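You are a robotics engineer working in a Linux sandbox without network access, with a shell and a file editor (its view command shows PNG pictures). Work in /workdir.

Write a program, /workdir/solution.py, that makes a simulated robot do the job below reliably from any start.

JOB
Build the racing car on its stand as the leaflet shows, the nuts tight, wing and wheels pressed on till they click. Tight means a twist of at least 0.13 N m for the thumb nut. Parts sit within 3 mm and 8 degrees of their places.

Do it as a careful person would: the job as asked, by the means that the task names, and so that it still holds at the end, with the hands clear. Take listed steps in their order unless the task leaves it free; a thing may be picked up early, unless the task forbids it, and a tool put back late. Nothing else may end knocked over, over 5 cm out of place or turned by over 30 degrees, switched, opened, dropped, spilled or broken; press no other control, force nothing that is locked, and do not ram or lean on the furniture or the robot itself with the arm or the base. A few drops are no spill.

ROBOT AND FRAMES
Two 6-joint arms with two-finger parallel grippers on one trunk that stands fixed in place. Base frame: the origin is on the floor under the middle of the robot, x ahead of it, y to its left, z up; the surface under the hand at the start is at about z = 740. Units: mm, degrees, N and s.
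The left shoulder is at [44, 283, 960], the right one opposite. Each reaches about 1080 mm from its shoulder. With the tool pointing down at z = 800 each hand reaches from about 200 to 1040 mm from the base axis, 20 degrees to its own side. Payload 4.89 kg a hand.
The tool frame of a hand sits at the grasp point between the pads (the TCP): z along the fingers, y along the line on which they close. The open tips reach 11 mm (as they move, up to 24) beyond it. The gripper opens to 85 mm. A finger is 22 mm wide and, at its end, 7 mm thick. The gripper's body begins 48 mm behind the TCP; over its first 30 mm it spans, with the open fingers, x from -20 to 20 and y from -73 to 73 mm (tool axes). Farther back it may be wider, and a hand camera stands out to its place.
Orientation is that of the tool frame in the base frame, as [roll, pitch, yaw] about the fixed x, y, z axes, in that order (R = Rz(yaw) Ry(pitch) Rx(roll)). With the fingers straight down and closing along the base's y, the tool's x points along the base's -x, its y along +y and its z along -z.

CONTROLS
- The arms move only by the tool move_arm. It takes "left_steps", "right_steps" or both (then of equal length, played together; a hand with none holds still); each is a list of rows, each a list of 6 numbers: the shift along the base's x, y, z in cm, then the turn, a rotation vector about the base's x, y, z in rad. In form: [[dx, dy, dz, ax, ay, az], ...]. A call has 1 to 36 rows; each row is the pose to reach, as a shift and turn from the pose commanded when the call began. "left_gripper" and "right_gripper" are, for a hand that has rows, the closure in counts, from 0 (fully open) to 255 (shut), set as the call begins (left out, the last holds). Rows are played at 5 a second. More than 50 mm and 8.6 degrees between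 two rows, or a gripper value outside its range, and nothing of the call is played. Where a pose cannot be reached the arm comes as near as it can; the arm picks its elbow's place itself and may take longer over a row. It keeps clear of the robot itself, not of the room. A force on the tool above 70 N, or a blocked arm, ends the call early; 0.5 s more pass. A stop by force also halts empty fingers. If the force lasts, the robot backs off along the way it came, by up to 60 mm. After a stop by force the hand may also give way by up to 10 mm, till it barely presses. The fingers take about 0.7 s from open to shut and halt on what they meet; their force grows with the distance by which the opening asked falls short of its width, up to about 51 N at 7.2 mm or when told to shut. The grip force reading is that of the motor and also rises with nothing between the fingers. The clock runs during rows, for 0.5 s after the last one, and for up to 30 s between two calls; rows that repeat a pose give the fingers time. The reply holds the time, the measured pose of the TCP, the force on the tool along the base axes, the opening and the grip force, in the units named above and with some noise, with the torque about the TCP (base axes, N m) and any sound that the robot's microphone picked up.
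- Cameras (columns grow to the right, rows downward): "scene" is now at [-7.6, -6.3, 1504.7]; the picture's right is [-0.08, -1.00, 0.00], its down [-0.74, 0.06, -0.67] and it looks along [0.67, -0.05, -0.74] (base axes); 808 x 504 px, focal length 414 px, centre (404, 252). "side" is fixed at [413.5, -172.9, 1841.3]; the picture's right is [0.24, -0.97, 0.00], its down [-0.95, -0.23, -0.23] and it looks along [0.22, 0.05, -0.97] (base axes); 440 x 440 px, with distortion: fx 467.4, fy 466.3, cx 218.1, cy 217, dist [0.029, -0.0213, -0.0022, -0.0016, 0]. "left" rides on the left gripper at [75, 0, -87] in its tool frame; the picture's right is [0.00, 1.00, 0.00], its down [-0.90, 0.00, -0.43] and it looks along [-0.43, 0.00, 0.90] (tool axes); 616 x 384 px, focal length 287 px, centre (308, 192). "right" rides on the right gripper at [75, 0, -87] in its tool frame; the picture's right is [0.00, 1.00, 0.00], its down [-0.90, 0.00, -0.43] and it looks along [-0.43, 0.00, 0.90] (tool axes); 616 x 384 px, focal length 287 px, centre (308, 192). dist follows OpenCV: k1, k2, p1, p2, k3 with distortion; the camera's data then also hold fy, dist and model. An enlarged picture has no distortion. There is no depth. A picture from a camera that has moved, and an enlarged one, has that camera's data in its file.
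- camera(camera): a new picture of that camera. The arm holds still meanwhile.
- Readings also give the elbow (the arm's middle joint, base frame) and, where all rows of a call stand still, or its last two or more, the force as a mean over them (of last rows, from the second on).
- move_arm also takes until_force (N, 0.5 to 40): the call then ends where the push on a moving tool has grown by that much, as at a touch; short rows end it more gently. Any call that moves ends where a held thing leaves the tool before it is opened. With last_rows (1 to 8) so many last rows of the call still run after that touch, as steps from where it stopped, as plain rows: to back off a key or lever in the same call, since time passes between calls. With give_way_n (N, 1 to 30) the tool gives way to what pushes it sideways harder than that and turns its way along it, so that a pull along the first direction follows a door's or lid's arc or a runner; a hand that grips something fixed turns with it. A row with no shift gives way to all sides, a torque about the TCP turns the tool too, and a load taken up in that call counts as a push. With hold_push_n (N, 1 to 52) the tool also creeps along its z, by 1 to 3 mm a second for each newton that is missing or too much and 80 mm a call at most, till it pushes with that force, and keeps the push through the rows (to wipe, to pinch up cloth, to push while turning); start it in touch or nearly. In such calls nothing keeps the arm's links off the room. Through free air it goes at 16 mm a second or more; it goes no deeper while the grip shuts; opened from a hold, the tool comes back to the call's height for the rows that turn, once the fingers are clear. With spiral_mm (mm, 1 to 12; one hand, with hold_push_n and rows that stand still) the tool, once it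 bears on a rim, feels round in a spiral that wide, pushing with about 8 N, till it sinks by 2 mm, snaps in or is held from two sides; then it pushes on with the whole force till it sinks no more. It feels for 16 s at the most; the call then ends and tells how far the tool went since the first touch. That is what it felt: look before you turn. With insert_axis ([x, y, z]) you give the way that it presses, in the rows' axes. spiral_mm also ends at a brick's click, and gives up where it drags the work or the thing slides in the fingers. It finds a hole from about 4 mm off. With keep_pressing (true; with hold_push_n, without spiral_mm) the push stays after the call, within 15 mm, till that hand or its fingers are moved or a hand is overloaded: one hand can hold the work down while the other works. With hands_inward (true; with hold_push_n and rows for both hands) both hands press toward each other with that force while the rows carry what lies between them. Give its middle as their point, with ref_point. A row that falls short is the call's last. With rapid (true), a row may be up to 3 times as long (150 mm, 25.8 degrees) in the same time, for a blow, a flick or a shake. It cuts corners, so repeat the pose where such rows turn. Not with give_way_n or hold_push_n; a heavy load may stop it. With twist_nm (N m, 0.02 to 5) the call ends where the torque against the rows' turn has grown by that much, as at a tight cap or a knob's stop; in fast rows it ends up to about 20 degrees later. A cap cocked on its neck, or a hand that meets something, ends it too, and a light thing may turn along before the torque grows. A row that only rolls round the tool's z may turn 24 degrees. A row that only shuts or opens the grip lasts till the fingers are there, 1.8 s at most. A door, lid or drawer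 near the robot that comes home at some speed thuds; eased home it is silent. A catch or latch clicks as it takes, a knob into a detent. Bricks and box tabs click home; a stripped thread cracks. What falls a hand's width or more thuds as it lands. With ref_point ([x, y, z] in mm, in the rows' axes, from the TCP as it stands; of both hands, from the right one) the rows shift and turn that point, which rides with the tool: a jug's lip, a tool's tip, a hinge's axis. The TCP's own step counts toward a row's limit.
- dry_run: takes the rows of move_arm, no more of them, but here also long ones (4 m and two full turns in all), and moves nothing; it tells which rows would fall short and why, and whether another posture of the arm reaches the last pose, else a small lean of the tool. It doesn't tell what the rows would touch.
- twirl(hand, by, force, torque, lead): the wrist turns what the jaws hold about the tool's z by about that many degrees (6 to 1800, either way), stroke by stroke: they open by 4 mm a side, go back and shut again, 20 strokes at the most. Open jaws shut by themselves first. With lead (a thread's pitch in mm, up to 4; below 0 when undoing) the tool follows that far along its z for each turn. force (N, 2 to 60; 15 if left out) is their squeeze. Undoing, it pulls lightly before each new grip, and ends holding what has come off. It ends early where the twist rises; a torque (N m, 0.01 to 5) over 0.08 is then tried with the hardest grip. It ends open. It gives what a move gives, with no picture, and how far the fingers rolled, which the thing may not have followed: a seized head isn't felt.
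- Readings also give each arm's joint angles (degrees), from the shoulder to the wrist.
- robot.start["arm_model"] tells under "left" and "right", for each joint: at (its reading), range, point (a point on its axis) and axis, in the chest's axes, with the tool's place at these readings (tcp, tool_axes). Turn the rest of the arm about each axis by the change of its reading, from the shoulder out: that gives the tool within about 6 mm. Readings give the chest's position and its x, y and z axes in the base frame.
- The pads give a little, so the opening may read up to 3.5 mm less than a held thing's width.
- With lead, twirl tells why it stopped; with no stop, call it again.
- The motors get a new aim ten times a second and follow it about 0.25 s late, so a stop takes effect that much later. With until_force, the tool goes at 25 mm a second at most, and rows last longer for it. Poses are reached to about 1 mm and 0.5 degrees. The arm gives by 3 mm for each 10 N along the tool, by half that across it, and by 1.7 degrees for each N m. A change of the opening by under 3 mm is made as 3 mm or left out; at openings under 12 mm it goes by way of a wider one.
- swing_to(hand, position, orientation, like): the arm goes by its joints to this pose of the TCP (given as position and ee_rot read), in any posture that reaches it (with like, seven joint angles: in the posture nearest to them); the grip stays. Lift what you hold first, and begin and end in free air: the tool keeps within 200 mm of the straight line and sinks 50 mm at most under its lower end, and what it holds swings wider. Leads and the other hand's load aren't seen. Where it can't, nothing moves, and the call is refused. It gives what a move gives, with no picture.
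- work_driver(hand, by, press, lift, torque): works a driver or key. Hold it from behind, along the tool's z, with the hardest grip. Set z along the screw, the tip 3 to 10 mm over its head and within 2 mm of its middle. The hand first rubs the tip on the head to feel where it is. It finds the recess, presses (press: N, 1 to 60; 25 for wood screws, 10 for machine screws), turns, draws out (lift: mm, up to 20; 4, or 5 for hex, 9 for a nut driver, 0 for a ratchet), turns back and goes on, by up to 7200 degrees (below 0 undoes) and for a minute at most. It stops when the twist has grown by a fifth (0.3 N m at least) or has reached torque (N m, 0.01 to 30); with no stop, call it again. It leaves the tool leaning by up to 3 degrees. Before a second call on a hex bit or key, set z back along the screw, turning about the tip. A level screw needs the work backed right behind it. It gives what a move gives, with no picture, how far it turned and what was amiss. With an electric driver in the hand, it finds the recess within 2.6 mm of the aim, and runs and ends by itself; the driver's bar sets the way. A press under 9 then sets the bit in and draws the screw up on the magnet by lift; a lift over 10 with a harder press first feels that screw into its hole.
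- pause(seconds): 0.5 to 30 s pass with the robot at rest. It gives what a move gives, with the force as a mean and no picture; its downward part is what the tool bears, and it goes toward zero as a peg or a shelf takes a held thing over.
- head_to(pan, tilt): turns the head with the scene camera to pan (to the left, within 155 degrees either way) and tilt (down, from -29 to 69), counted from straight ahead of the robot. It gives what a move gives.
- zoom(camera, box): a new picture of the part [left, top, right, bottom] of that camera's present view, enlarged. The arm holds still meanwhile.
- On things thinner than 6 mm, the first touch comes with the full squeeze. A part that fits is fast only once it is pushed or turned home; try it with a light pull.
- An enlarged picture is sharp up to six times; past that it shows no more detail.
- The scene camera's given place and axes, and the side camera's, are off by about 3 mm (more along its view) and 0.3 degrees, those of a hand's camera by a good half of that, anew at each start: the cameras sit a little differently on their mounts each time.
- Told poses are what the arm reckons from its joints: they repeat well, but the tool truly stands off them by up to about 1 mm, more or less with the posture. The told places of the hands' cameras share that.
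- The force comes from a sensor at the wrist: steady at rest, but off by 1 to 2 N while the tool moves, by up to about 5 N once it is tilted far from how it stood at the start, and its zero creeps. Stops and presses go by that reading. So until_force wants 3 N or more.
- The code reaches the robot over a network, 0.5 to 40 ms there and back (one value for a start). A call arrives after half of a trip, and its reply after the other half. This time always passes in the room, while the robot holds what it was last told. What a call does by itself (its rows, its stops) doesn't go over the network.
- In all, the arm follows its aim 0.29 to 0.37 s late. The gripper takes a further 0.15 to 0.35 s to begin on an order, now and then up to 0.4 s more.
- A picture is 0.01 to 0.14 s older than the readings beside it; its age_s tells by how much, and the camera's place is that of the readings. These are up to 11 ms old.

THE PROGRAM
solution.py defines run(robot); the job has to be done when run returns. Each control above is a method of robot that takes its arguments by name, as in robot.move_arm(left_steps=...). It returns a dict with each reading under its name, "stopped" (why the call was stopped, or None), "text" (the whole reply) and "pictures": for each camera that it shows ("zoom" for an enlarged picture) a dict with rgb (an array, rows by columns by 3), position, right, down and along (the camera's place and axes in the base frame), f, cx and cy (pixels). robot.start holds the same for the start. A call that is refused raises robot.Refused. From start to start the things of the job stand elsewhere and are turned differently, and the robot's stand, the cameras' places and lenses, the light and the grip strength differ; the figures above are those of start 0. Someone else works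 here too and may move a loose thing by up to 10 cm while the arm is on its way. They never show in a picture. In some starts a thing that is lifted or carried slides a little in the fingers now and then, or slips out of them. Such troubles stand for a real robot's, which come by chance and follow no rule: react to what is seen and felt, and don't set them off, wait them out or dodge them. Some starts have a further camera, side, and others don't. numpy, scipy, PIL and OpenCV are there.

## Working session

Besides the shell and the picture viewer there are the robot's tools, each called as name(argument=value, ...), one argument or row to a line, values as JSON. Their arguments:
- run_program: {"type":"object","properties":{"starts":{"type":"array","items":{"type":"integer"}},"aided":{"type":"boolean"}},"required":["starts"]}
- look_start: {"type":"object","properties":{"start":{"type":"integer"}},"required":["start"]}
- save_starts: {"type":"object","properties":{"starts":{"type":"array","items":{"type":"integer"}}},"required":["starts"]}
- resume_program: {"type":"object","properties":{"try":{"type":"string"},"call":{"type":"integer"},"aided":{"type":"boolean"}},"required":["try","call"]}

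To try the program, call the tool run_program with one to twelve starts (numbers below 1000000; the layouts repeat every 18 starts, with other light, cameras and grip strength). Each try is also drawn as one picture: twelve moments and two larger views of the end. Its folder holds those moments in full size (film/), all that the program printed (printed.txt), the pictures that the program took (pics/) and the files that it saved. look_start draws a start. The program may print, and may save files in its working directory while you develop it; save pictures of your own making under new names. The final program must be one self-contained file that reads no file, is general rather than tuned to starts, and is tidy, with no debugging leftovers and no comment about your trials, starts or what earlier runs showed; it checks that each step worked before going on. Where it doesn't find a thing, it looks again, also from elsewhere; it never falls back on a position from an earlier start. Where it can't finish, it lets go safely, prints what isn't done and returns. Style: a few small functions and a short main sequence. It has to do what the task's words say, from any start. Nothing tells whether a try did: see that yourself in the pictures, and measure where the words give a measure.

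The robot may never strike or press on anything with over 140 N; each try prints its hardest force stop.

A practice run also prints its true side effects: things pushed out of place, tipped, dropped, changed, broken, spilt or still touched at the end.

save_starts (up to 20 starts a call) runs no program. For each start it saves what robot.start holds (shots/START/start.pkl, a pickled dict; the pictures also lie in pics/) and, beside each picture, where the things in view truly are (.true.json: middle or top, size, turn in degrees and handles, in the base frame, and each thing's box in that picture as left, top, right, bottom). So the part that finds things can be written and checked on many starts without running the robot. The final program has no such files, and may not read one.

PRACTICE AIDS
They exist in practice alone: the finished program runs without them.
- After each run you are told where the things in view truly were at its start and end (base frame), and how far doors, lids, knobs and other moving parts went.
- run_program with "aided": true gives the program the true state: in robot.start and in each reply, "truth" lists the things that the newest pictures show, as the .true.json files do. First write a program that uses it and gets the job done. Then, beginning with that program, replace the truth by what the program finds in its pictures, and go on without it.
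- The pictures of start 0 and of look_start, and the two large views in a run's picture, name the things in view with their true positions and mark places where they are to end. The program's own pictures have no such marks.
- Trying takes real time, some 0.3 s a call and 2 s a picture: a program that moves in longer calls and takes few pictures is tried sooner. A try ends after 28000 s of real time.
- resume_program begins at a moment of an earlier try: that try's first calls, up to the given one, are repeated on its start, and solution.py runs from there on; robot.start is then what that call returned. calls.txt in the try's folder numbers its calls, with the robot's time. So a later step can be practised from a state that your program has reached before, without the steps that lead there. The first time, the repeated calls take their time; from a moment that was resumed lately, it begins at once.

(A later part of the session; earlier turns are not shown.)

```bash
cd /workdir; wc -l src/*.py; ls dev; ls runs | tail -20
```

```text
  176 src/a_geometry.py
  114 src/b_models.py
  324 src/c_vision.py
  176 src/d_motion.py
  133 src/e_parts.py
  326 src/f_bench.py
  255 src/g_finding.py
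  437 src/h_steps.py
 1941 total
ba.py
build.py
cal.pkl
cal2.pkl
calls.py
dimfit.py
e1.py
e2.py
fit_chassis.py
fit_parts.py
hold_045_start36.pkl
hold_045_start43.pkl
hold_045_start50.pkl
hold_045_start53.pkl
jumps.py
lg.sh
lg2.sh
lib.py
mont.py
own.py
pic.py
rec.pkl
replay.py
slips.py
snap.py
sub.py
t1.py
t2.py
t3.py
t4.py
t5.py
t6.py
t7.py
t8.py
t9.py
t_bat.py
t_cal.py
t_car.py
t_car2.py
t_car3.py
t_car4.py
t_chassis.py
t_det.py
t_det2.py
t_fing.py
t_flip.py
t_flipseat.py
t_hold.py
t_hold2.py
t_ins.py
t_lay.py
t_leaf.py
t_mc.py
t_over.py
t_plan.py
t_rec.py
t_show.py
tcalls.py
tr.py
wrap.py
x1.py
x2.py
x3.py
x4.py
x5.py
x6.py
xbump.py
xc.py
xdrop.py
xlib.py
xprobe.py
xstep.py
xtumble.py
050_start13
050_start14
050_start16
050_start3
050_start5
050_start7
050_start8
050_start9
051_start74
051_start75
051_start76
051_start80
051_start82
051_start83
052_start75
052_start82
053_start92
053_start98
054_start101
054_start102
```

```bash
cd /workdir; cat src/a_geometry.py src/b_models.py
```

```text
"""Builds the racing car on its stand, step by step as its leaflet shows.

Poses are 4x4 matrices; units are mm, degrees and N. Every thing is modelled as a few convex solids. The same
models serve to find things by colour, to measure their poses by their edges, and to keep the hands clear of them.
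"""
from contextlib import suppress
from dataclasses import dataclass
from functools import cache, cached_property
from itertools import chain, islice, product

import cv2
import numpy as np
from scipy.spatial.transform import Rotation


# ---------------------------------------------------------------- poses and solids

def shift(x=0.0, y=0.0, z=0.0):
    pose = np.eye(4)
    pose[:3, 3] = x, y, z
    return pose


def turn(axes, angles):
    pose = np.eye(4)
    pose[:3, :3] = Rotation.from_euler(axes, angles, degrees=True).as_matrix()
    return pose


def nudge(step):
    """The pose of a shift and a rotation vector (rad)."""
    pose = shift(*step[:3])
    pose[:3, :3] = Rotation.from_rotvec(step[3:]).as_matrix()
    return pose


def inverse(pose):
    return np.linalg.inv(pose)


def apply(pose, points):
    return np.asarray(points, float) @ pose[:3, :3].T + pose[:3, 3]


def heading(pose):
    return np.degrees(np.arctan2(pose[1, 0], pose[0, 0]))


def gap(a, b):
    """The shift and the rotation vector that lead from pose a to pose b."""
    return b[:3, 3] - a[:3, 3], Rotation.from_matrix(b[:3, :3] @ a[:3, :3].T).as_rotvec()


def apart(a, b):
    """The distance and the angle between two poses."""
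    move, spin = gap(a, b)
    return np.linalg.norm(move), np.degrees(np.linalg.norm(spin))


def unit(vectors):
    return vectors / np.maximum(np.linalg.norm(vectors, axis=-1, keepdims=True), 1e-9)


class Solid:
    """A convex outline swept along an axis. With low == high it is a mark on a face that looks along `facing`."""

    def __init__(self, outline, low, high, axis="z", colour=None, edges=True, facing=1):
        outline = np.array(outline, float)
        self.outline = outline[cv2.convexHull(outline.astype(np.float32), returnPoints=False).ravel()]
        self.low, self.high = sorted((low, high))
        self.roll, self.colour, self.edges, self.facing = ("xyz".index(axis) + 1) % 3, colour, edges, facing
        sides = np.roll(self.outline, -1, 0) - self.outline
        self.lengths = np.linalg.norm(sides, axis=1)
        self.along = self.place(unit(sides), 0)
        self.outward = self.place(unit(sides[:, ::-1] * [1, -1]), 0)
        self.up = self.place(np.zeros((1, 2)), 1)[0]
        self.corners = np.vstack([self.place(self.outline, self.low), self.place(self.outline, self.high)])
        self.least, self.most = self.corners.min(0), self.corners.max(0)

    def place(self, flat, height):
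        return np.roll(np.c_[flat, np.broadcast_to(height, len(flat))], self.roll, axis=1)

    def beyond(self, other, eye):
        """Whether it lies on a side of another solid that is turned away from the eye."""
        return ((self.least > other.most - 0.01) & (eye < self.least)
                | (self.most < other.least + 0.01) & (eye > self.most)).any()

    def planes(self):
        normals = np.vstack([self.outward, self.up, -self.up])
        return np.c_[normals, (normals @ self.corners.T).max(1)]

    def edge_samples(self, spacing):
        """Rows of a point, the edge's direction, the normals of both faces, and whether the edge is sharp."""
        rows, flat = [], self.low == self.high
        ends = np.cumsum(self.lengths)
        count = max(int(ends[-1] / spacing), 12)
        for run in (np.arange(count) + 0.5) * ends[-1] / count:
            i = np.searchsorted(ends, run)
            foot = self.corners[i] + self.along[i] * (run - ends[i] + self.lengths[i])
            if flat:
                rows.append([*foot, *self.along[i], *self.up * self.facing, *self.up * self.facing, 1])
            else:
                rows.append([*foot, *self.along[i], *self.outward[i], *-self.up, 1])
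                rows.append([*foot + self.up * (self.high - self.low), *self.along[i], *self.outward[i], *self.up, 1])
        for i, rise in product(range(len(ends)), np.arange(spacing / 2, self.high - self.low, spacing)):
            a, b = self.outward[i - 1], self.outward[i]
            rows.append([*self.corners[i] + self.up * rise, *self.up, *a, *b, a @ b < 0.75])
        return rows


def rounded(u0, u1, v0, v1, radius, steps=4):
    arc = np.linspace(0, np.pi / 2, steps + 1)
    middles = ((u1 - radius, v1 - radius), (u0 + radius, v1 - radius), (u0 + radius, v0 + radius),
               (u1 - radius, v0 + radius))
    points = [(u + radius * np.cos(a + k * np.pi / 2), v + radius * np.sin(a + k * np.pi / 2))
              for k, (u, v) in enumerate(middles) for a in arc]
    return np.unique(np.round(points, 3), axis=0)


def box(x0, x1, y0, y1, z0, z1, colour=None, radius=0.0, **options):
    return Solid(rounded(*sorted((x0, x1)), *sorted((y0, y1)), radius), z0, z1, "z", colour, **options)


def rod(axis, u, v, radius, low, high, colour=None, **options):
    """A cylinder; u and v are the two coordinates that follow its axis in the order x, y, z."""
    outline = rounded(u - radius, u + radius, v - radius, v + radius, radius, 4 if radius < 6 else 7)
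    return Solid(outline, low, high, axis, colour, **options)


class Model:
    """The shape of a thing in its own frame; its main body comes first."""

    def __init__(self, *solids, spacing=1.5):
        self.solids, self.spacing = solids, spacing
        self.bodies = [s for s in solids if s.high > s.low]
        planes = [s.planes() for s in self.bodies]
        self.planes = np.vstack(planes).astype(np.float32)
        self.first = np.cumsum([0] + [len(p) for p in planes[:-1]])
        self.corners = np.vstack([s.corners for s in self.bodies])
        self.low, self.high = self.corners.min(0), self.corners.max(0)
        self.middle, self.reach = (self.low + self.high) / 2, np.linalg.norm(self.high - self.low) / 2

    @cached_property
    def edges(self):
        return np.array([row for s in self.solids if s.edges for row in s.edge_samples(self.spacing)])

    @cached_property
    def points(self):
        return np.vstack([self.corners[::2], [row[:3] for s in self.bodies for row in s.edge_samples(7)]])

    def distance(self, points):
        """How far points lie outside the model at least; below zero inside."""
        heights = points.astype(np.float32) @ self.planes[:, :3].T - self.planes[:, 3]
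        return np.maximum.reduceat(heights, self.first, axis=1).min(1)

    def hides(self, eye, points):
        """Which points lie behind the model as seen from the eye."""
        rays = (points - eye).astype(np.float32)
        slope = rays @ self.planes[:, :3].T + np.float32(1e-6)
        cross = (self.planes[:, 3] - 0.05 - self.planes[:, :3] @ eye).astype(np.float32) / slope
        enter = np.maximum.reduceat(np.where(slope < 0, cross, 0), self.first, axis=1)
        leave = np.minimum.reduceat(np.where(slope > 0, cross, 1), self.first, axis=1)
        return ((np.minimum(leave, 1) - enter) * np.linalg.norm(rays, axis=1)[:, None] > 0.3).any(1)


def collide(one, pose_one, other, pose_other, margin):
    """Whether two models come nearer to each other than the margin."""
    if np.linalg.norm(apply(pose_one, one.middle) - apply(pose_other, other.middle)) > one.reach + other.reach + margin:
        return False
    relative = inverse(pose_other) @ pose_one
    for source, target, pose in ((one, other, relative), (other, one, inverse(relative))):
        points = apply(pose, source.points)
        points = points[((points > target.low - margin) & (points < target.high + margin)).all(1)]
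        if len(points) and target.distance(points).min() < margin:
            return True
    return False


# ---------------------------------------------------------------- the kit

BOTH = (-1, 1)


def pocket(x, y, half_x, half_y, top):
    """A walled recess on the deck for a part of this half length and half width."""
    a, b = half_x + 0.45, half_y + 0.45
    rims = [box(x - a - w, x + a + w, y - b - w, y + b + w, z, z) for w, z in
            ((3.1, top), (3.1, 43), (0, 43), (0, top - 1.15))]
    ends = [box(x + s * (a + 0.1), x + s * (a + 3), y - b - 3, y + b + 3, 43, top - 1.15, edges=False) for s in BOTH]
    sides = [box(x - a, x + a, y + s * (b + 0.1), y + s * (b + 3), 43, top - 1.15, edges=False) for s in BOTH]
    return rims + ends + sides


def labels(x0, x1, half_y, z0, z1, colour):
    """Patches of a colour on both sides of a part."""
    return [Solid(rounded(z0, z1, x0, x1, 0), s * half_y, s * half_y, "y", colour, facing=s) for s in BOTH]


def axle_unit(s):
    """Gearbox, tower, hubs, shock absorbers and axles at the front (-1) or the rear (1)."""
    solids = [box(s * 88.3, s * 111.4, -17.6, 17.6, 43, 67.4, "dark", 2),
              box(s * 91.1, s * 108.8, -49.8, 49.8, 43, 47.1, "dark", 1),
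              box(s * 111.8, s * 114.3, -30.8, 30.8, 63.5, 87.4, "dark"),
              box(s * 97, s * 103, -47, 47, 53, 65, edges=False)]
    for t in BOTH:
        solids += [box(s * 93, s * 106.9, t * 46.5, t * 55.4, 44.1, 66.6, "dark", 2),
                   Solid([(t * y, z) for y, z in ((23.4, 78.8), (28.6, 81.2), (42.6, 51.2), (37.4, 48.8))],
                         s * 104, s * 111, "x", edges=False),
                   rod("y", 55.9, s * 100, 3, t * 55.4, t * 70.5), rod("z", s * 100.1, t * 11, 1.65, 67.7, 67.7)]
    return solids


# The chassis's frame lies on the table under the middle of the stand, with x towards the car's rear.
STUDS = ((-73, 24), (45, 24))
CHASSIS = Model(
    box(-87.8, 87.8, -45.6, 45.6, 40, 43, "dark", 3), box(-136.7, -87.8, -22.8, 22.8, 40, 43, "dark", 2),
    box(87.8, 114, -22.8, 22.8, 40, 43, edges=False), box(114.2, 129.8, -29, 29, 86.5, 89.8, "dark", 1),
    *pocket(-14, 24, 48, 17, 49.8), *pocket(-56, -25, 17, 8, 49.8), *pocket(-12, -25, 15, 11, 49.8),
    *pocket(28, -25, 15, 13, 49.8), *pocket(70, 0, 13, 22, 55.8), *axle_unit(-1), *axle_unit(1),
    rod("z", 69, -37, 6.45, 43, 58.6), *[rod("z", x, y, 4.1, 43, 64.9) for x, y in STUDS],
    *[rod("z", x, y, 1.95, 64.9, 76) for x, y in STUDS], *[rod("z", 124, s * 22, 2.75, 89.8, 100) for s in BOTH],
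    *[rod("z", -128, s * 15, 2.75, 43, 66) for s in BOTH], spacing=2.5)
STAND = Model(box(-64.3, 64.3, -48, 48, 0, 8), box(-50.5, 50.5, -38, 38, 8, 40), box(-35, 35, -54.5, 54.5, 28, 42.5))
LEAFLET = Model(Solid([(0, 180), (265, 325), (265, 327), (0, 374)], -210, 210, "y", "white"), spacing=8)
RACK = Model(box(-38, 38, -24, 42, -36, -22))
BLOCK = Model(rod("z", 0, 0, 27, -8, 2), rod("z", 0, 0, 9, 2, 14))

# A part's frame has the chassis's axes once the part is in place.
CONTROLLER = Model(box(-14.95, 14.95, -12.9, 12.9, 0, 14, "dark", 1.5),
                   *[box(-13.65, 13.65, k * 3.84 - 0.9, k * 3.84 + 0.9, 14, 22.75, "red") for k in range(-3, 4)])
RECEIVER = Model(box(-14.85, 14.85, -10.85, 10.85, 0, 18.45, "yellow", 1.5),
                 box(8.5, 13.6, -8.55, 8.55, 18.75, 18.75, "dark"), box(-12, 5.1, -8.55, 8.55, 18.5, 18.5, "white"))
SERVO = Model(box(-16.95, 16.95, -7.9, 7.9, 0, 27.5, "purple", 1.5), rod("z", -8, 0, 5.3, 27.5, 31, "dark"),
              box(-22.9, -2.9, -3.1, 3.1, 31, 33.3, "white", 2.8), *labels(-12.1, 12.1, 7.9, 10.9, 22, "metal"))
MOTOR = Model(rod("y", 13, 0, 13.05, -13.8, 13.8, "green"), rod("y", 13, 0, 4.2, -22, 22),
              *[rod("y", 13, 0, 12.9, s * 13.8, s * 20.65, "metal") for s in BOTH])
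BATTERY = Model(box(-47.8, 47.8, -16.85, 16.85, 0, 21.9, "white", 2),
                *[box(s * 7.4, s * 36.6, -16.85, 16.85, 21.9, 21.9, "blue") for s in BOTH],
                *labels(-36.6, -7.4, 16.85, 1.5, 21.9, "blue"), *labels(7.4, 36.6, 16.85, 1.5, 21.9, "blue"))
STRAP = Model(box(-66, 66, -8, 8, 0, 3.2, "orange", 3), box(-21.8, 21.8, -5.8, 5.8, 3.2, 14.5, "orange", 1.5),
              *[rod("z", s * 59, 0, 2.55, 3.2, 3.2) for s in BOTH])
NUT = Model(rod("z", 0, 0, 9.2, 2.9, 12.9, "yellow"),
            *[rod("z", 0, 0, 9.2, z, z, "brass", edges=False) for z in (2.9, 12.9)], rod("z", 0, 0, 6, 0, 2.9, "brass"),
            rod("z", 0, 0, 2.1, 12.95, 12.95), rod("z", 0, 0, 2.1, -0.05, -0.05, facing=-1), spacing=1.0)
AERIAL = Model(rod("z", 0, 0, 2.7, 0, 16), rod("z", 0, 0, 4.45, 16, 33, "dark"), rod("z", 0, 0, 3, 33, 36, edges=False),
               rod("z", 0, 0, 1.85, 36, 112.5, "pink"), rod("z", 0, 0, 2.1, 112.5, 120, "dark"))
WING = Model(box(-17, 15, -52, 52, 0, 4, "white"), box(-14.8, 14.7, -4.85, 4.85, 4, 16, "white", 1),
             Solid([(0, 15), (4, 15), (12, 27.6), (9, 27.6)], -52, 52, "y", "white"),
             *[Solid([(0, -17), (7.2, -17), (20.1, 6.1), (20.1, 29), (0, 29)], s * 52, s * 55, "y", "red")
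               for s in BOTH], *[rod("z", 0, s * 22, 3.1, 4, 4) for s in BOTH])
BUMPER = Model(box(-10, 10, -46, 46, 0, 16.35, "grey", 9), *[rod("z", 0, s * 15, 3.2, 16.4, 16.4) for s in BOTH])
WHEEL = Model(rod("y", 0, 0, 27.7, -10.3, 10.3, "dark"), rod("y", 0, 0, 25.9, -11.9, 11.9, "dark"),
              rod("y", 0, 0, 18.9, -11.95, -11.95, "yellow", facing=-1), rod("y", 0, 0, 18.9, 11.95, 11.95, "dark"))


# ---------------------------------------------------------------- the gripper

WIDEST = 85.2
CAMERA = shift(75, 0, -87) @ turn("zy", (90, -25.5))
# The camera's case, the plug and the wrist, with room to spare.
BULK = Model(box(40, 102, -24, 24, -125, -76), box(-58, -30, -21, 21, -127, -77), rod("z", 0, 0, 44, -305, -96))


def tip(opening):
    """How far the finger tips reach beyond the tool's origin."""
    return np.sqrt(57.5 ** 2 - (opening / 2 - 5.5) ** 2) - 33


@cache
def gripper(opening):
    inner, end, shut = opening / 2, tip(opening), 1 - opening / WIDEST
    knuckle = (70 - 8 * shut ** 2, -92 + 25 * shut)
    solids = [Solid([(-20, -48), (20, -48), (43, -80), (43, -100), (-43, -100), (-43, -80)], -20, 20, "x"),
              rod("z", 0, 0, 38, -205, -98), box(-54, -30, -17, 17, -123, -81), box(30, 70, -6, 6, -127, -100)]
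    for s in BOTH:
        links = [(inner, end - 38), (inner + 13, end - 37), (inner + 31, end - 44), (knuckle[0] + 1, knuckle[1] + 4),
                 (knuckle[0] - 5, knuckle[1] - 5), (14, -86), (8, -80)]
        solids += [box(-11, 11, s * inner, s * (inner + 7.5), end - 37.5, end),
                   box(-7.5, 7.5, s * (inner + 7), s * (inner + 13.5), end - 40, end - 6),
                   Solid([(s * y, z) for y, z in links], -17, 17, "x")]
    return Model(*solids)


def pads(opening):
    """The edges of both finger tips that the hand's camera sees."""
    inner, end = opening / 2, tip(opening)
    face = [(end - 37.5, -11), (end - 37.5, 11), *rounded(end - 20, end, -11, 11, 3.6)]
    flanks = [rounded(*sorted((s * (inner + 1.45), s * (inner + 6.65))), end - 37.45, end - 3.6, 0) for s in BOTH]
    return Model(*[Solid(face, s * inner, s * (inner + 1.45), "y") for s in BOTH],
                 *[Solid(flank, 11, 11, "x") for flank in flanks], spacing=0.7)
```

```bash
cd /workdir; cat src/c_vision.py
```

```text
# ---------------------------------------------------------------- seeing

WOOD = np.array([190, 160, 115])
# Ranges of hue, saturation and brightness, once the table top has been given the colour WOOD.
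# Further ranges are what a colour looks like in glare or in deep shade.
COLOURS = {"wood": [(26, 50, 0.22, 0.56, 0.25, 9)],
           "yellow": [(31, 64, 0.6, 1, 0.14, 9), (46, 75, 0.3, 1, 0.72, 9), (38, 70, 0.2, 1, 0.96, 9)],
           "brass": [(31, 64, 0.6, 1, 0.14, 9), (42, 75, 0.2, 1, 0.72, 9), (0, 360, 0, 0.25, 0.76, 9)],
           "orange": [(12, 32, 0.56, 1, 0.2, 9), (8, 25, 0.33, 1, 0.55, 9), (8, 31, 0.33, 1, 0.7, 9)],
           "red": [(-16, 14, 0.42, 1, 0.12, 9)], "pink": [(-45, 3, 0.25, 1, 0.3, 9)],
           "purple": [(250, 318, 0.22, 1, 0.12, 9)], "green": [(90, 155, 0.25, 1, 0.12, 9)],
           "blue": [(200, 238, 0.3, 1, 0.12, 9), (200, 245, 0.15, 1, 0.8, 9)],
           "white": [(0, 360, 0, 0.22, 0.45, 9)], "grey": [(0, 360, 0, 0.26, 0.1, 0.75)],
           "metal": [(0, 360, 0, 0.45, 0, 9)],
           "dark": [(0, 360, 0, 0.3, 0, 0.45), (0, 360, 0, 0.42, 0, 0.25), (0, 360, 0, 1, 0, 0.14)]}


def coloured(rgb, colour):
    hue, saturation, value = cv2.split(cv2.cvtColor(np.maximum(rgb, 0) / np.float32(255), cv2.COLOR_RGB2HSV))
    return np.any([((hue - h0) % 360 <= h1 - h0) & (s0 <= saturation) & (saturation <= s1) & (v0 <= value)
                   & (value <= v1) for h0, h1, s0, s1, v0, v1 in COLOURS[colour]], axis=0)


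class View:
    """A picture and the pose of its camera. `blockers` are the models and poses of known things that may hide others."""

    def __init__(self, rgb, focal, centre, pose, blockers=()):
        self.rgb, self.focal, self.centre, self.pose = rgb, focal, np.array(centre, float), pose
        self.blockers, self.size = list(blockers), np.array(rgb.shape[1::-1])

    def behind(self, blockers):
        return View(self.rgb, self.focal, self.centre, self.pose, blockers)

    def local(self, pose, points):
        return apply(inverse(self.pose) @ pose, points)

    def pixels(self, local):
        return local[..., :2] / np.maximum(local[..., 2:], 1) * self.focal + self.centre

    def cut(self, point, radius, grain):
        """A small view of all within the radius of a point, with pixels of `grain` mm there."""
        local = self.local(np.eye(4), point)
        scale = local[2] / self.focal / grain
        half = int(radius * np.linalg.norm(local) / local[2] / grain)
        corner = half - self.pixels(local) * scale
        rgb = cv2.GaussianBlur(self.rgb, (0, 0), 0.4 / scale) if scale < 0.7 else self.rgb
        rgb = cv2.warpAffine(rgb, np.c_[np.eye(2) * scale, corner], (2 * half + 1,) * 2, borderValue=(-1, -1, -1))
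        return View(rgb, self.focal * scale, self.centre * scale + corner, self.pose, self.blockers)

    def paint(self, model, pose, canvas, ink):
        """Draws the solids of a model, each with the value that `ink` gives for it, if any."""
        relative, eye = inverse(self.pose) @ pose, apply(inverse(pose), self.pose[:3, 3])
        for solid in sorted(model.solids, key=lambda solid: not solid.beyond(model.solids[0], eye)):
            corners, value = apply(relative, solid.corners), ink(solid)
            front, back = corners[corners[:, 2] > 10], corners[corners[:, 2] <= 10]
            if not value or not len(front):
                continue
            cuts = front[:, None] + (back - front[:, None]) * (front[:, None, 2:] - 10) / (front[:, None] - back)[..., 2:]
            outline = self.pixels(np.vstack([front, cuts.reshape(-1, 3)]))
            cv2.fillConvexPoly(canvas, cv2.convexHull(np.round(outline * 8).astype(np.int32)), value, shift=3)
        return canvas

    def hidden(self, level):
        """Where the picture shows nothing, or a known thing that reaches higher than the level."""
        canvas = np.uint8(self.rgb[..., 0] < 0)
        for model, pose in self.blockers:
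            self.paint(model, pose, canvas, lambda solid: int(apply(pose, solid.corners)[:, 2].max() > level))
        return cv2.dilate(canvas, np.ones((3, 3))) > 0

    def from_above(self, mask, points):
        """The values of a mask where these points of the room appear."""
        spots = self.pixels(self.local(np.eye(4), points)).astype(np.float32)
        shown = np.float32(mask & ~self.hidden(points[0, 0, 2]))
        return cv2.remap(shown, spots[..., 0], spots[..., 1], cv2.INTER_LINEAR)

    def visible(self, model, pose, most=700):
        """The edge samples of a model that should show in this picture."""
        edges, eye = model.edges, apply(inverse(pose), self.pose[:3, 3])
        first, second = ((edges[:, k:k + 3] * (eye - edges[:, :3])).sum(1) > 0 for k in (6, 9))
        local = self.local(pose, edges[:, :3])
        inside = (np.abs(self.pixels(local) - self.size / 2) < self.size / 2 - 6).all(1) & (local[:, 2] > 30)
        edges = edges[inside & np.where(edges[:, 12] > 0, first | second, first != second)]
        edges = edges[np.unique(np.linspace(0, len(edges) - 1, min(most, len(edges))).astype(int))]
        for other, where in [(model, pose), *(b for b in self.blockers if b[0] is not model)]:
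            to_other = inverse(where)
            edges = edges[~other.hides(apply(to_other, self.pose[:3, 3]), apply(to_other @ pose, edges[:, :3]))]
        return edges


class Camera:
    """Takes the pictures of one camera, tinted so that the table top has the colour WOOD."""

    def __init__(self, robot, name):
        self.robot, self.name, self.first, self.gains = robot, name, robot.start["pictures"][name], None

    def view(self, picture, pose):
        rgb = picture["rgb"].astype(np.float32)
        sample = rgb[::4, ::4]
        if self.gains is None:
            warm = sample[(sample[..., 0] > 90) & (sample[..., 0] > 1.25 * sample[..., 2])]
            self.gains = np.float32(WOOD / np.median(warm, axis=0) if len(warm) > 400 else (1, 1, 1))
        wood = sample[coloured(sample * self.gains, "wood")] * self.gains
        exposure = WOOD[0] / np.percentile(wood[:, 0], 60) if len(wood) > 400 else 1
        centre = picture["cx"] - 0.5, picture["cy"] - 0.5
        return View(rgb * self.gains * np.float32(exposure), picture["f"], centre, pose)

    def snap(self, pose, points=None):
        """A new view from the camera at this pose; given points, an enlarged one that shows them."""
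        if points is None:
            return self.view(self.robot.camera(camera=self.name)["pictures"][self.name], pose)
        whole = View(self.first["rgb"], self.first["f"], (self.first["cx"], self.first["cy"]), pose)
        spots = whole.pixels(whole.local(np.eye(4), points))
        span = whole.size * np.clip((np.ptp(spots, axis=0) / whole.size).max(), 0.25, 1)
        corner = np.clip((spots.min(0) + spots.max(0) - span) / 2, 0, whole.size - span)
        frame = [int(edge) for edge in (*corner, *corner + span)]
        return self.view(self.robot.zoom(camera=self.name, box=frame)["pictures"]["zoom"], pose)


def around(point, radius):
    """Points on a ball, to frame a picture with."""
    return point + radius * np.vstack([np.eye(3), -np.eye(3), unit(np.array(list(product(BOTH, repeat=3))))])


PROFILE = np.arange(-17, 18)


def edge_evidence(view, edges, pose, reach):
    """Looks across each edge sample for steps in the picture.

    Gives the samples in the camera's frame, the direction across each, the mm per profile step, and per step the
    exact place and the weight of a colour step there.
    """
    local = view.local(pose, edges[:, :3])
    spots, scale = view.pixels(local), view.focal / local[:, 2]
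    along = unit(view.pixels(view.local(pose, edges[:, :3] + 0.1 * edges[:, 3:6])) - spots)
    across = along[:, ::-1] * [1, -1]
    stride = max(0.8, reach * np.median(scale) / 14)
    smooth = cv2.GaussianBlur(np.sqrt(view.rgb + 8) * 20, (0, 0), stride)
    line = spots[:, None] + across[:, None] * PROFILE[:, None] * stride
    lines = [np.float32(line + along[:, None] * k * stride) for k in (-2.5, 0, 2.5)]
    left, middle, right = (cv2.remap(smooth, g[..., 0], g[..., 1], cv2.INTER_LINEAR, borderMode=cv2.BORDER_REPLICATE)
                           for g in lines)
    profile = (left + middle + right) / 3
    slope = np.linalg.norm(profile[:, 2:] - profile[:, :-2], axis=2) / 2
    before, here, after = slope[:, :-2], slope[:, 1:-1], slope[:, 2:]
    peak = (here > before) & (here >= after)
    places = PROFILE[2:-2] + peak * (before - after) / np.minimum(2 * (before - 2 * here + after), -1e-6)
    strength = np.maximum(here - np.linalg.norm(left - right, axis=2)[:, 2:-2] / 5, 0) ** 3
    direction = np.c_[across, -(across * local[:, :2]).sum(1) / local[:, 2]]
    return local, direction, stride / scale, places, peak * strength / (strength + 3.5 ** 3)


def edge_rows(sights, pivot, motion, correction, reach):
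    """Stacks the evidence of all sights with how each edge moves as the thing (6) and the camera's mount (6) do."""
    stacks = []
    for view, model, pose, moves in sights:
        view = View(view.rgb, view.focal, view.centre, view.pose @ correction, view.blockers)
        pose = motion @ pose if moves else pose
        edges = view.visible(model, pose)
        if len(edges) > 5:
            local, direction, *evidence = edge_evidence(view, edges, pose, reach)
            to_pivot = inverse(motion @ pivot) @ view.pose
            point, way = apply(to_pivot, local), direction @ to_pivot[:3, :3].T * moves
            stacks.append((np.c_[way, np.cross(point, way), -direction, -np.cross(local, direction)], *evidence))
    return [np.concatenate(column) for column in zip(*stacks)]


def best_guess(slopes, grain, weights, spread):
    """Of many random steps within the spread, the one that puts most edges on colour steps."""
    steps = np.random.default_rng(0).uniform(-1.6, 1.6, (3000, len(spread))) * spread
    steps *= np.linspace(0, 1, len(steps))[:, None] ** 0.2
    some = np.arange(0, len(grain), len(grain) // 300 + 1)
    near = np.pad(cv2.GaussianBlur(np.float32(weights[some]), (7, 1), 1.4), ((0, 0), (1, 1)), constant_values=0.03)
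    index = np.clip(np.round(steps @ slopes[some].T / grain[some]) + near.shape[1] // 2, 0, near.shape[1] - 1)
    scores = near[np.arange(len(some)), index.astype(int)].mean(1)
    return steps[np.argmax(scores * (1 - 0.01 * ((steps / spread) ** 2).sum(1)))]


def align(sights, pivot, spread, mount_spread=(0,) * 6):
    """Moves a thing until its edges lie on those in the pictures.

    A sight is a view, a model, its pose and whether it moves with the thing. The spreads say how far the thing may be
    off along and about the pivot's axes, and the camera on its mount (mm, degrees). Gives the thing's motion in the
    base frame, the mount's correction, and the share of the edges that were found.
    """
    spread = np.maximum(np.r_[spread, mount_spread], 1e-3) * np.tile(np.repeat([1, np.pi / 180], 3), 2)
    widest = 2 * max(spread[:3].max(), spread[6:9].max(), 1)
    state, share = np.zeros(12), 0.0
    for stage, reach in enumerate((widest, widest / 2, 1.4, 0.9, 0.6)):
        rows = edge_rows(sights, pivot, pivot @ nudge(state[:6]) @ inverse(pivot), nudge(state[6:]), reach)
        if not rows:
            break
        slopes, grain, places, weights = rows
        step = best_guess(slopes, grain, weights, spread) if stage == 0 else np.zeros(12)
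        for width in np.geomspace(0.25 * reach, 0.15 * reach, 5):
            width = np.maximum(width, 0.8 * grain)
            miss = places * grain[:, None] - (slopes @ step)[:, None]
            pull = weights * np.exp(-0.5 * (miss / width[:, None]) ** 2)
            total = pull.sum(1)
            weighted = slopes.T * total / (total + 0.15) / width ** 2 / 8
            step += np.linalg.solve(weighted @ slopes + np.diag(spread ** -2),
                                    weighted @ ((pull * miss).sum(1) / (total + 1e-9)) - (state + step) / spread ** 2)
        state, share = state + step, np.minimum(total, 1).mean()
    return pivot @ nudge(state[:6]) @ inverse(pivot), nudge(state[6:]), share


def measure(views, model, pose, spread, pivot=None):
    """The pose of a thing that is roughly known, and the share of its edges that were found."""
    pivot = shift(*apply(pose, model.middle)) if pivot is None else pivot
    motion, _, share = align([(view, model, pose, True) for view in views], pivot, spread)
    return motion @ pose, share


def likeness(view, model, colour, poses, slack):
    """How well the model's colours match at each pose, shifted level by up to the slack; scores with poses."""
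    grain = max(0.8, model.reach / 45)
    middle = apply(poses[0], model.middle)
    patch = view.cut(middle, model.reach + 6 + slack, grain)
    names = list(dict.fromkeys([colour] + [solid.colour for solid in model.solids if solid.colour]))
    inks = {name: number + 1 for number, name in enumerate(names)}
    hidden = patch.behind(shape for shape in view.blockers if shape[0] is not LEAFLET).hidden(middle[2])
    masks = np.float32(np.dstack([np.where(hidden, 0.3, coloured(patch.rgb, name)) for name in names]))
    border, found = int(slack / grain), []
    for pose in poses:
        drawn = patch.paint(model, pose, np.zeros(masks.shape[:2], np.uint8), lambda solid: inks.get(solid.colour))
        areas = np.float32(drawn[..., None] == np.arange(1, len(names) + 1))
        roots = np.sqrt(areas.sum((0, 1)) + 10)
        template = areas / roots / (areas.sum((0, 1)) / roots + 1e-6).sum()
        ring = (cv2.dilate(drawn, np.ones((9, 9))) > 0) & (cv2.dilate(drawn, np.ones((3, 3))) == 0)
        template[..., 0] -= 0.7 * ring / max(ring.sum(), 1)
        template = template[border:len(template) - border, border:len(template) - border]
        _, score, _, spot = cv2.minMaxLoc(cv2.matchTemplate(masks, np.float32(template), cv2.TM_CCORR))
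        pixel = patch.pixels(patch.local(pose, model.middle)) + spot - border
        ray = patch.pose[:3, :3] @ np.r_[(pixel - patch.centre) / patch.focal, 1]
        start, eye = apply(pose, model.middle), patch.pose[:3, 3]
        found.append((score, shift(*eye + ray * (start[2] - eye[2]) / ray[2] - start) @ pose))
    return found


def ranked(matches):
    """Scores with what they belong to, the best first."""
    return sorted(matches, key=lambda match: -match[0])


TABLE = 740.0
TABLE_GRID = np.stack(np.meshgrid(np.arange(200.0, 1150, 3), np.arange(-660.0, 660, 3), TABLE), -1)[:, :, 0]


def colour_spots(view, colour, height, size, most):
    """Points at a height over the table where a colour stands out most from its surroundings, at least `size` apart."""
    points = TABLE_GRID + (0, 0, height)
    mask = view.from_above(coloured(view.rgb, colour), points)
    amount = cv2.GaussianBlur(mask, (0, 0), size / 9) - cv2.blur(mask, (size, size))
    spots = []
    while len(spots) < most and amount.max() > 0.06:
        spots.append(points[np.unravel_index(amount.argmax(), amount.shape)])
        amount[np.linalg.norm(points - spots[-1], axis=2) < size] = 0
    return spots


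def verdict(views, model, colour, pose, spread=(2, 2, 0, 0, 0, 4)):
    """How well a thing shows at a pose that is about right, by its colours and edges, and its exact pose."""
    pose, share = measure(views, model, pose, spread)
    return np.mean([likeness(view, model, colour, [pose], 0)[0][0] + share for view in views]) / 2, pose


def agreement(view, model, pose):
    """The area in which a view shows the colours that a thing would have at a pose."""
    patch, area = view.cut(apply(pose, model.middle), model.reach + 6, 0.5), 0
    inks = {name: number for number, name in enumerate({solid.colour for solid in model.solids} - {None}, 1)}
    drawn = patch.paint(model, pose, np.zeros(patch.rgb.shape[:2], np.uint8), lambda solid: inks.get(solid.colour))
    for name, ink in inks.items():
        area += 0.25 * (coloured(patch.rgb, name) & (drawn == ink)).sum()
    return area


def way_round(views, model, pose):
    """The pose of a thing; for a plain box, the half turn of it that its marks plainly speak for, if any."""
    if len(model.bodies) > 1:
        return pose
    turns = [(0, pose @ shift(*model.middle) @ turn(axis, 180) @ shift(*-model.middle)) for axis in "xyz"]
    return ranked((lead + sum(agreement(view, model, way) for view in views), way)
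                  for lead, way in [(30, pose), *turns])[0][1]


def recognise(views, model, colour, point, rests, slack):
    """The best match of a thing near a point of the table, as a score and a pose; `rests` are its ways to lie."""
    matches = [(0.0, shift(*point) @ rests[0][0])]
    spreads = [(off, off, 0, 0, 0, 5) for off in ((3.5, 7) if 45 < model.reach < 100 else (3.5,))]
    for rest, period in rests:
        poses = [shift(*point) @ turn("z", yaw) @ rest for yaw in range(0, period, 10)]
        poses = [shift(*point[:2] - apply(pose, model.middle)[:2]) @ pose for pose in poses]
        found = ranked(likeness(views[0], model, colour, poses, slack))
        found = [pose for score, pose in found if score > max(0.25, found[0][0] - 0.12)]
        for _ in range(3):
            matches += [verdict(views, model, colour, pose, spread) for pose, spread in product(found[:1], spreads)]
            found = [pose for pose in found if 35 < apart(pose, found[0])[1] < period - 35]
    return ranked(matches)[0]


def tumble(views, model, colour, pose, angle, count, slack):
    """Turns a thing at random by about the angle (rad) and finds each turn where the views agree; the best first."""
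    middle, eyes, matches = apply(pose, model.middle), np.array([view.pose[:3, 3] for view in views]), []
    poses = [nudge([*middle, *spin]) @ shift(*-middle) @ pose
             for spin in np.random.default_rng(0).normal(0, angle, (count, 3))]
    for turned, *sightings in zip(poses, *(likeness(view, model, colour, poses, slack) for view in views)):
        rays = unit(np.array([apply(seen, model.middle) for _, seen in sightings]) - eyes)
        across = np.eye(3) - rays[:, None] * rays[..., None]
        point = np.linalg.solve(across.sum(0) + 1e-6 * np.eye(3), (across @ eyes[..., None]).sum(0))[:, 0]
        miss = np.linalg.norm(across[0] @ (point - eyes[0]))
        matches.append((np.mean([score for score, _ in sightings]) - miss / 30, shift(*point - middle) @ turned))
    return ranked(matches)


def recognise_askew(views, model, colour, pose, slack):
    """The best match of a thing that may lie at any height and slant near a pose, from two views or more."""
    matches = []
    for _, rough in tumble(views, model, colour, pose, 2, 700, slack)[:8]:
        closer = tumble(views, model, colour, rough, 0.15, 40, 8)[0][1]
        closer = measure(views, model, closer, (2, 2, 2, 5, 5, 5))[0]
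        matches.append(verdict(views, model, colour, closer, (1, 1, 1, 2, 2, 2)))
    return ranked(matches)[0]
```

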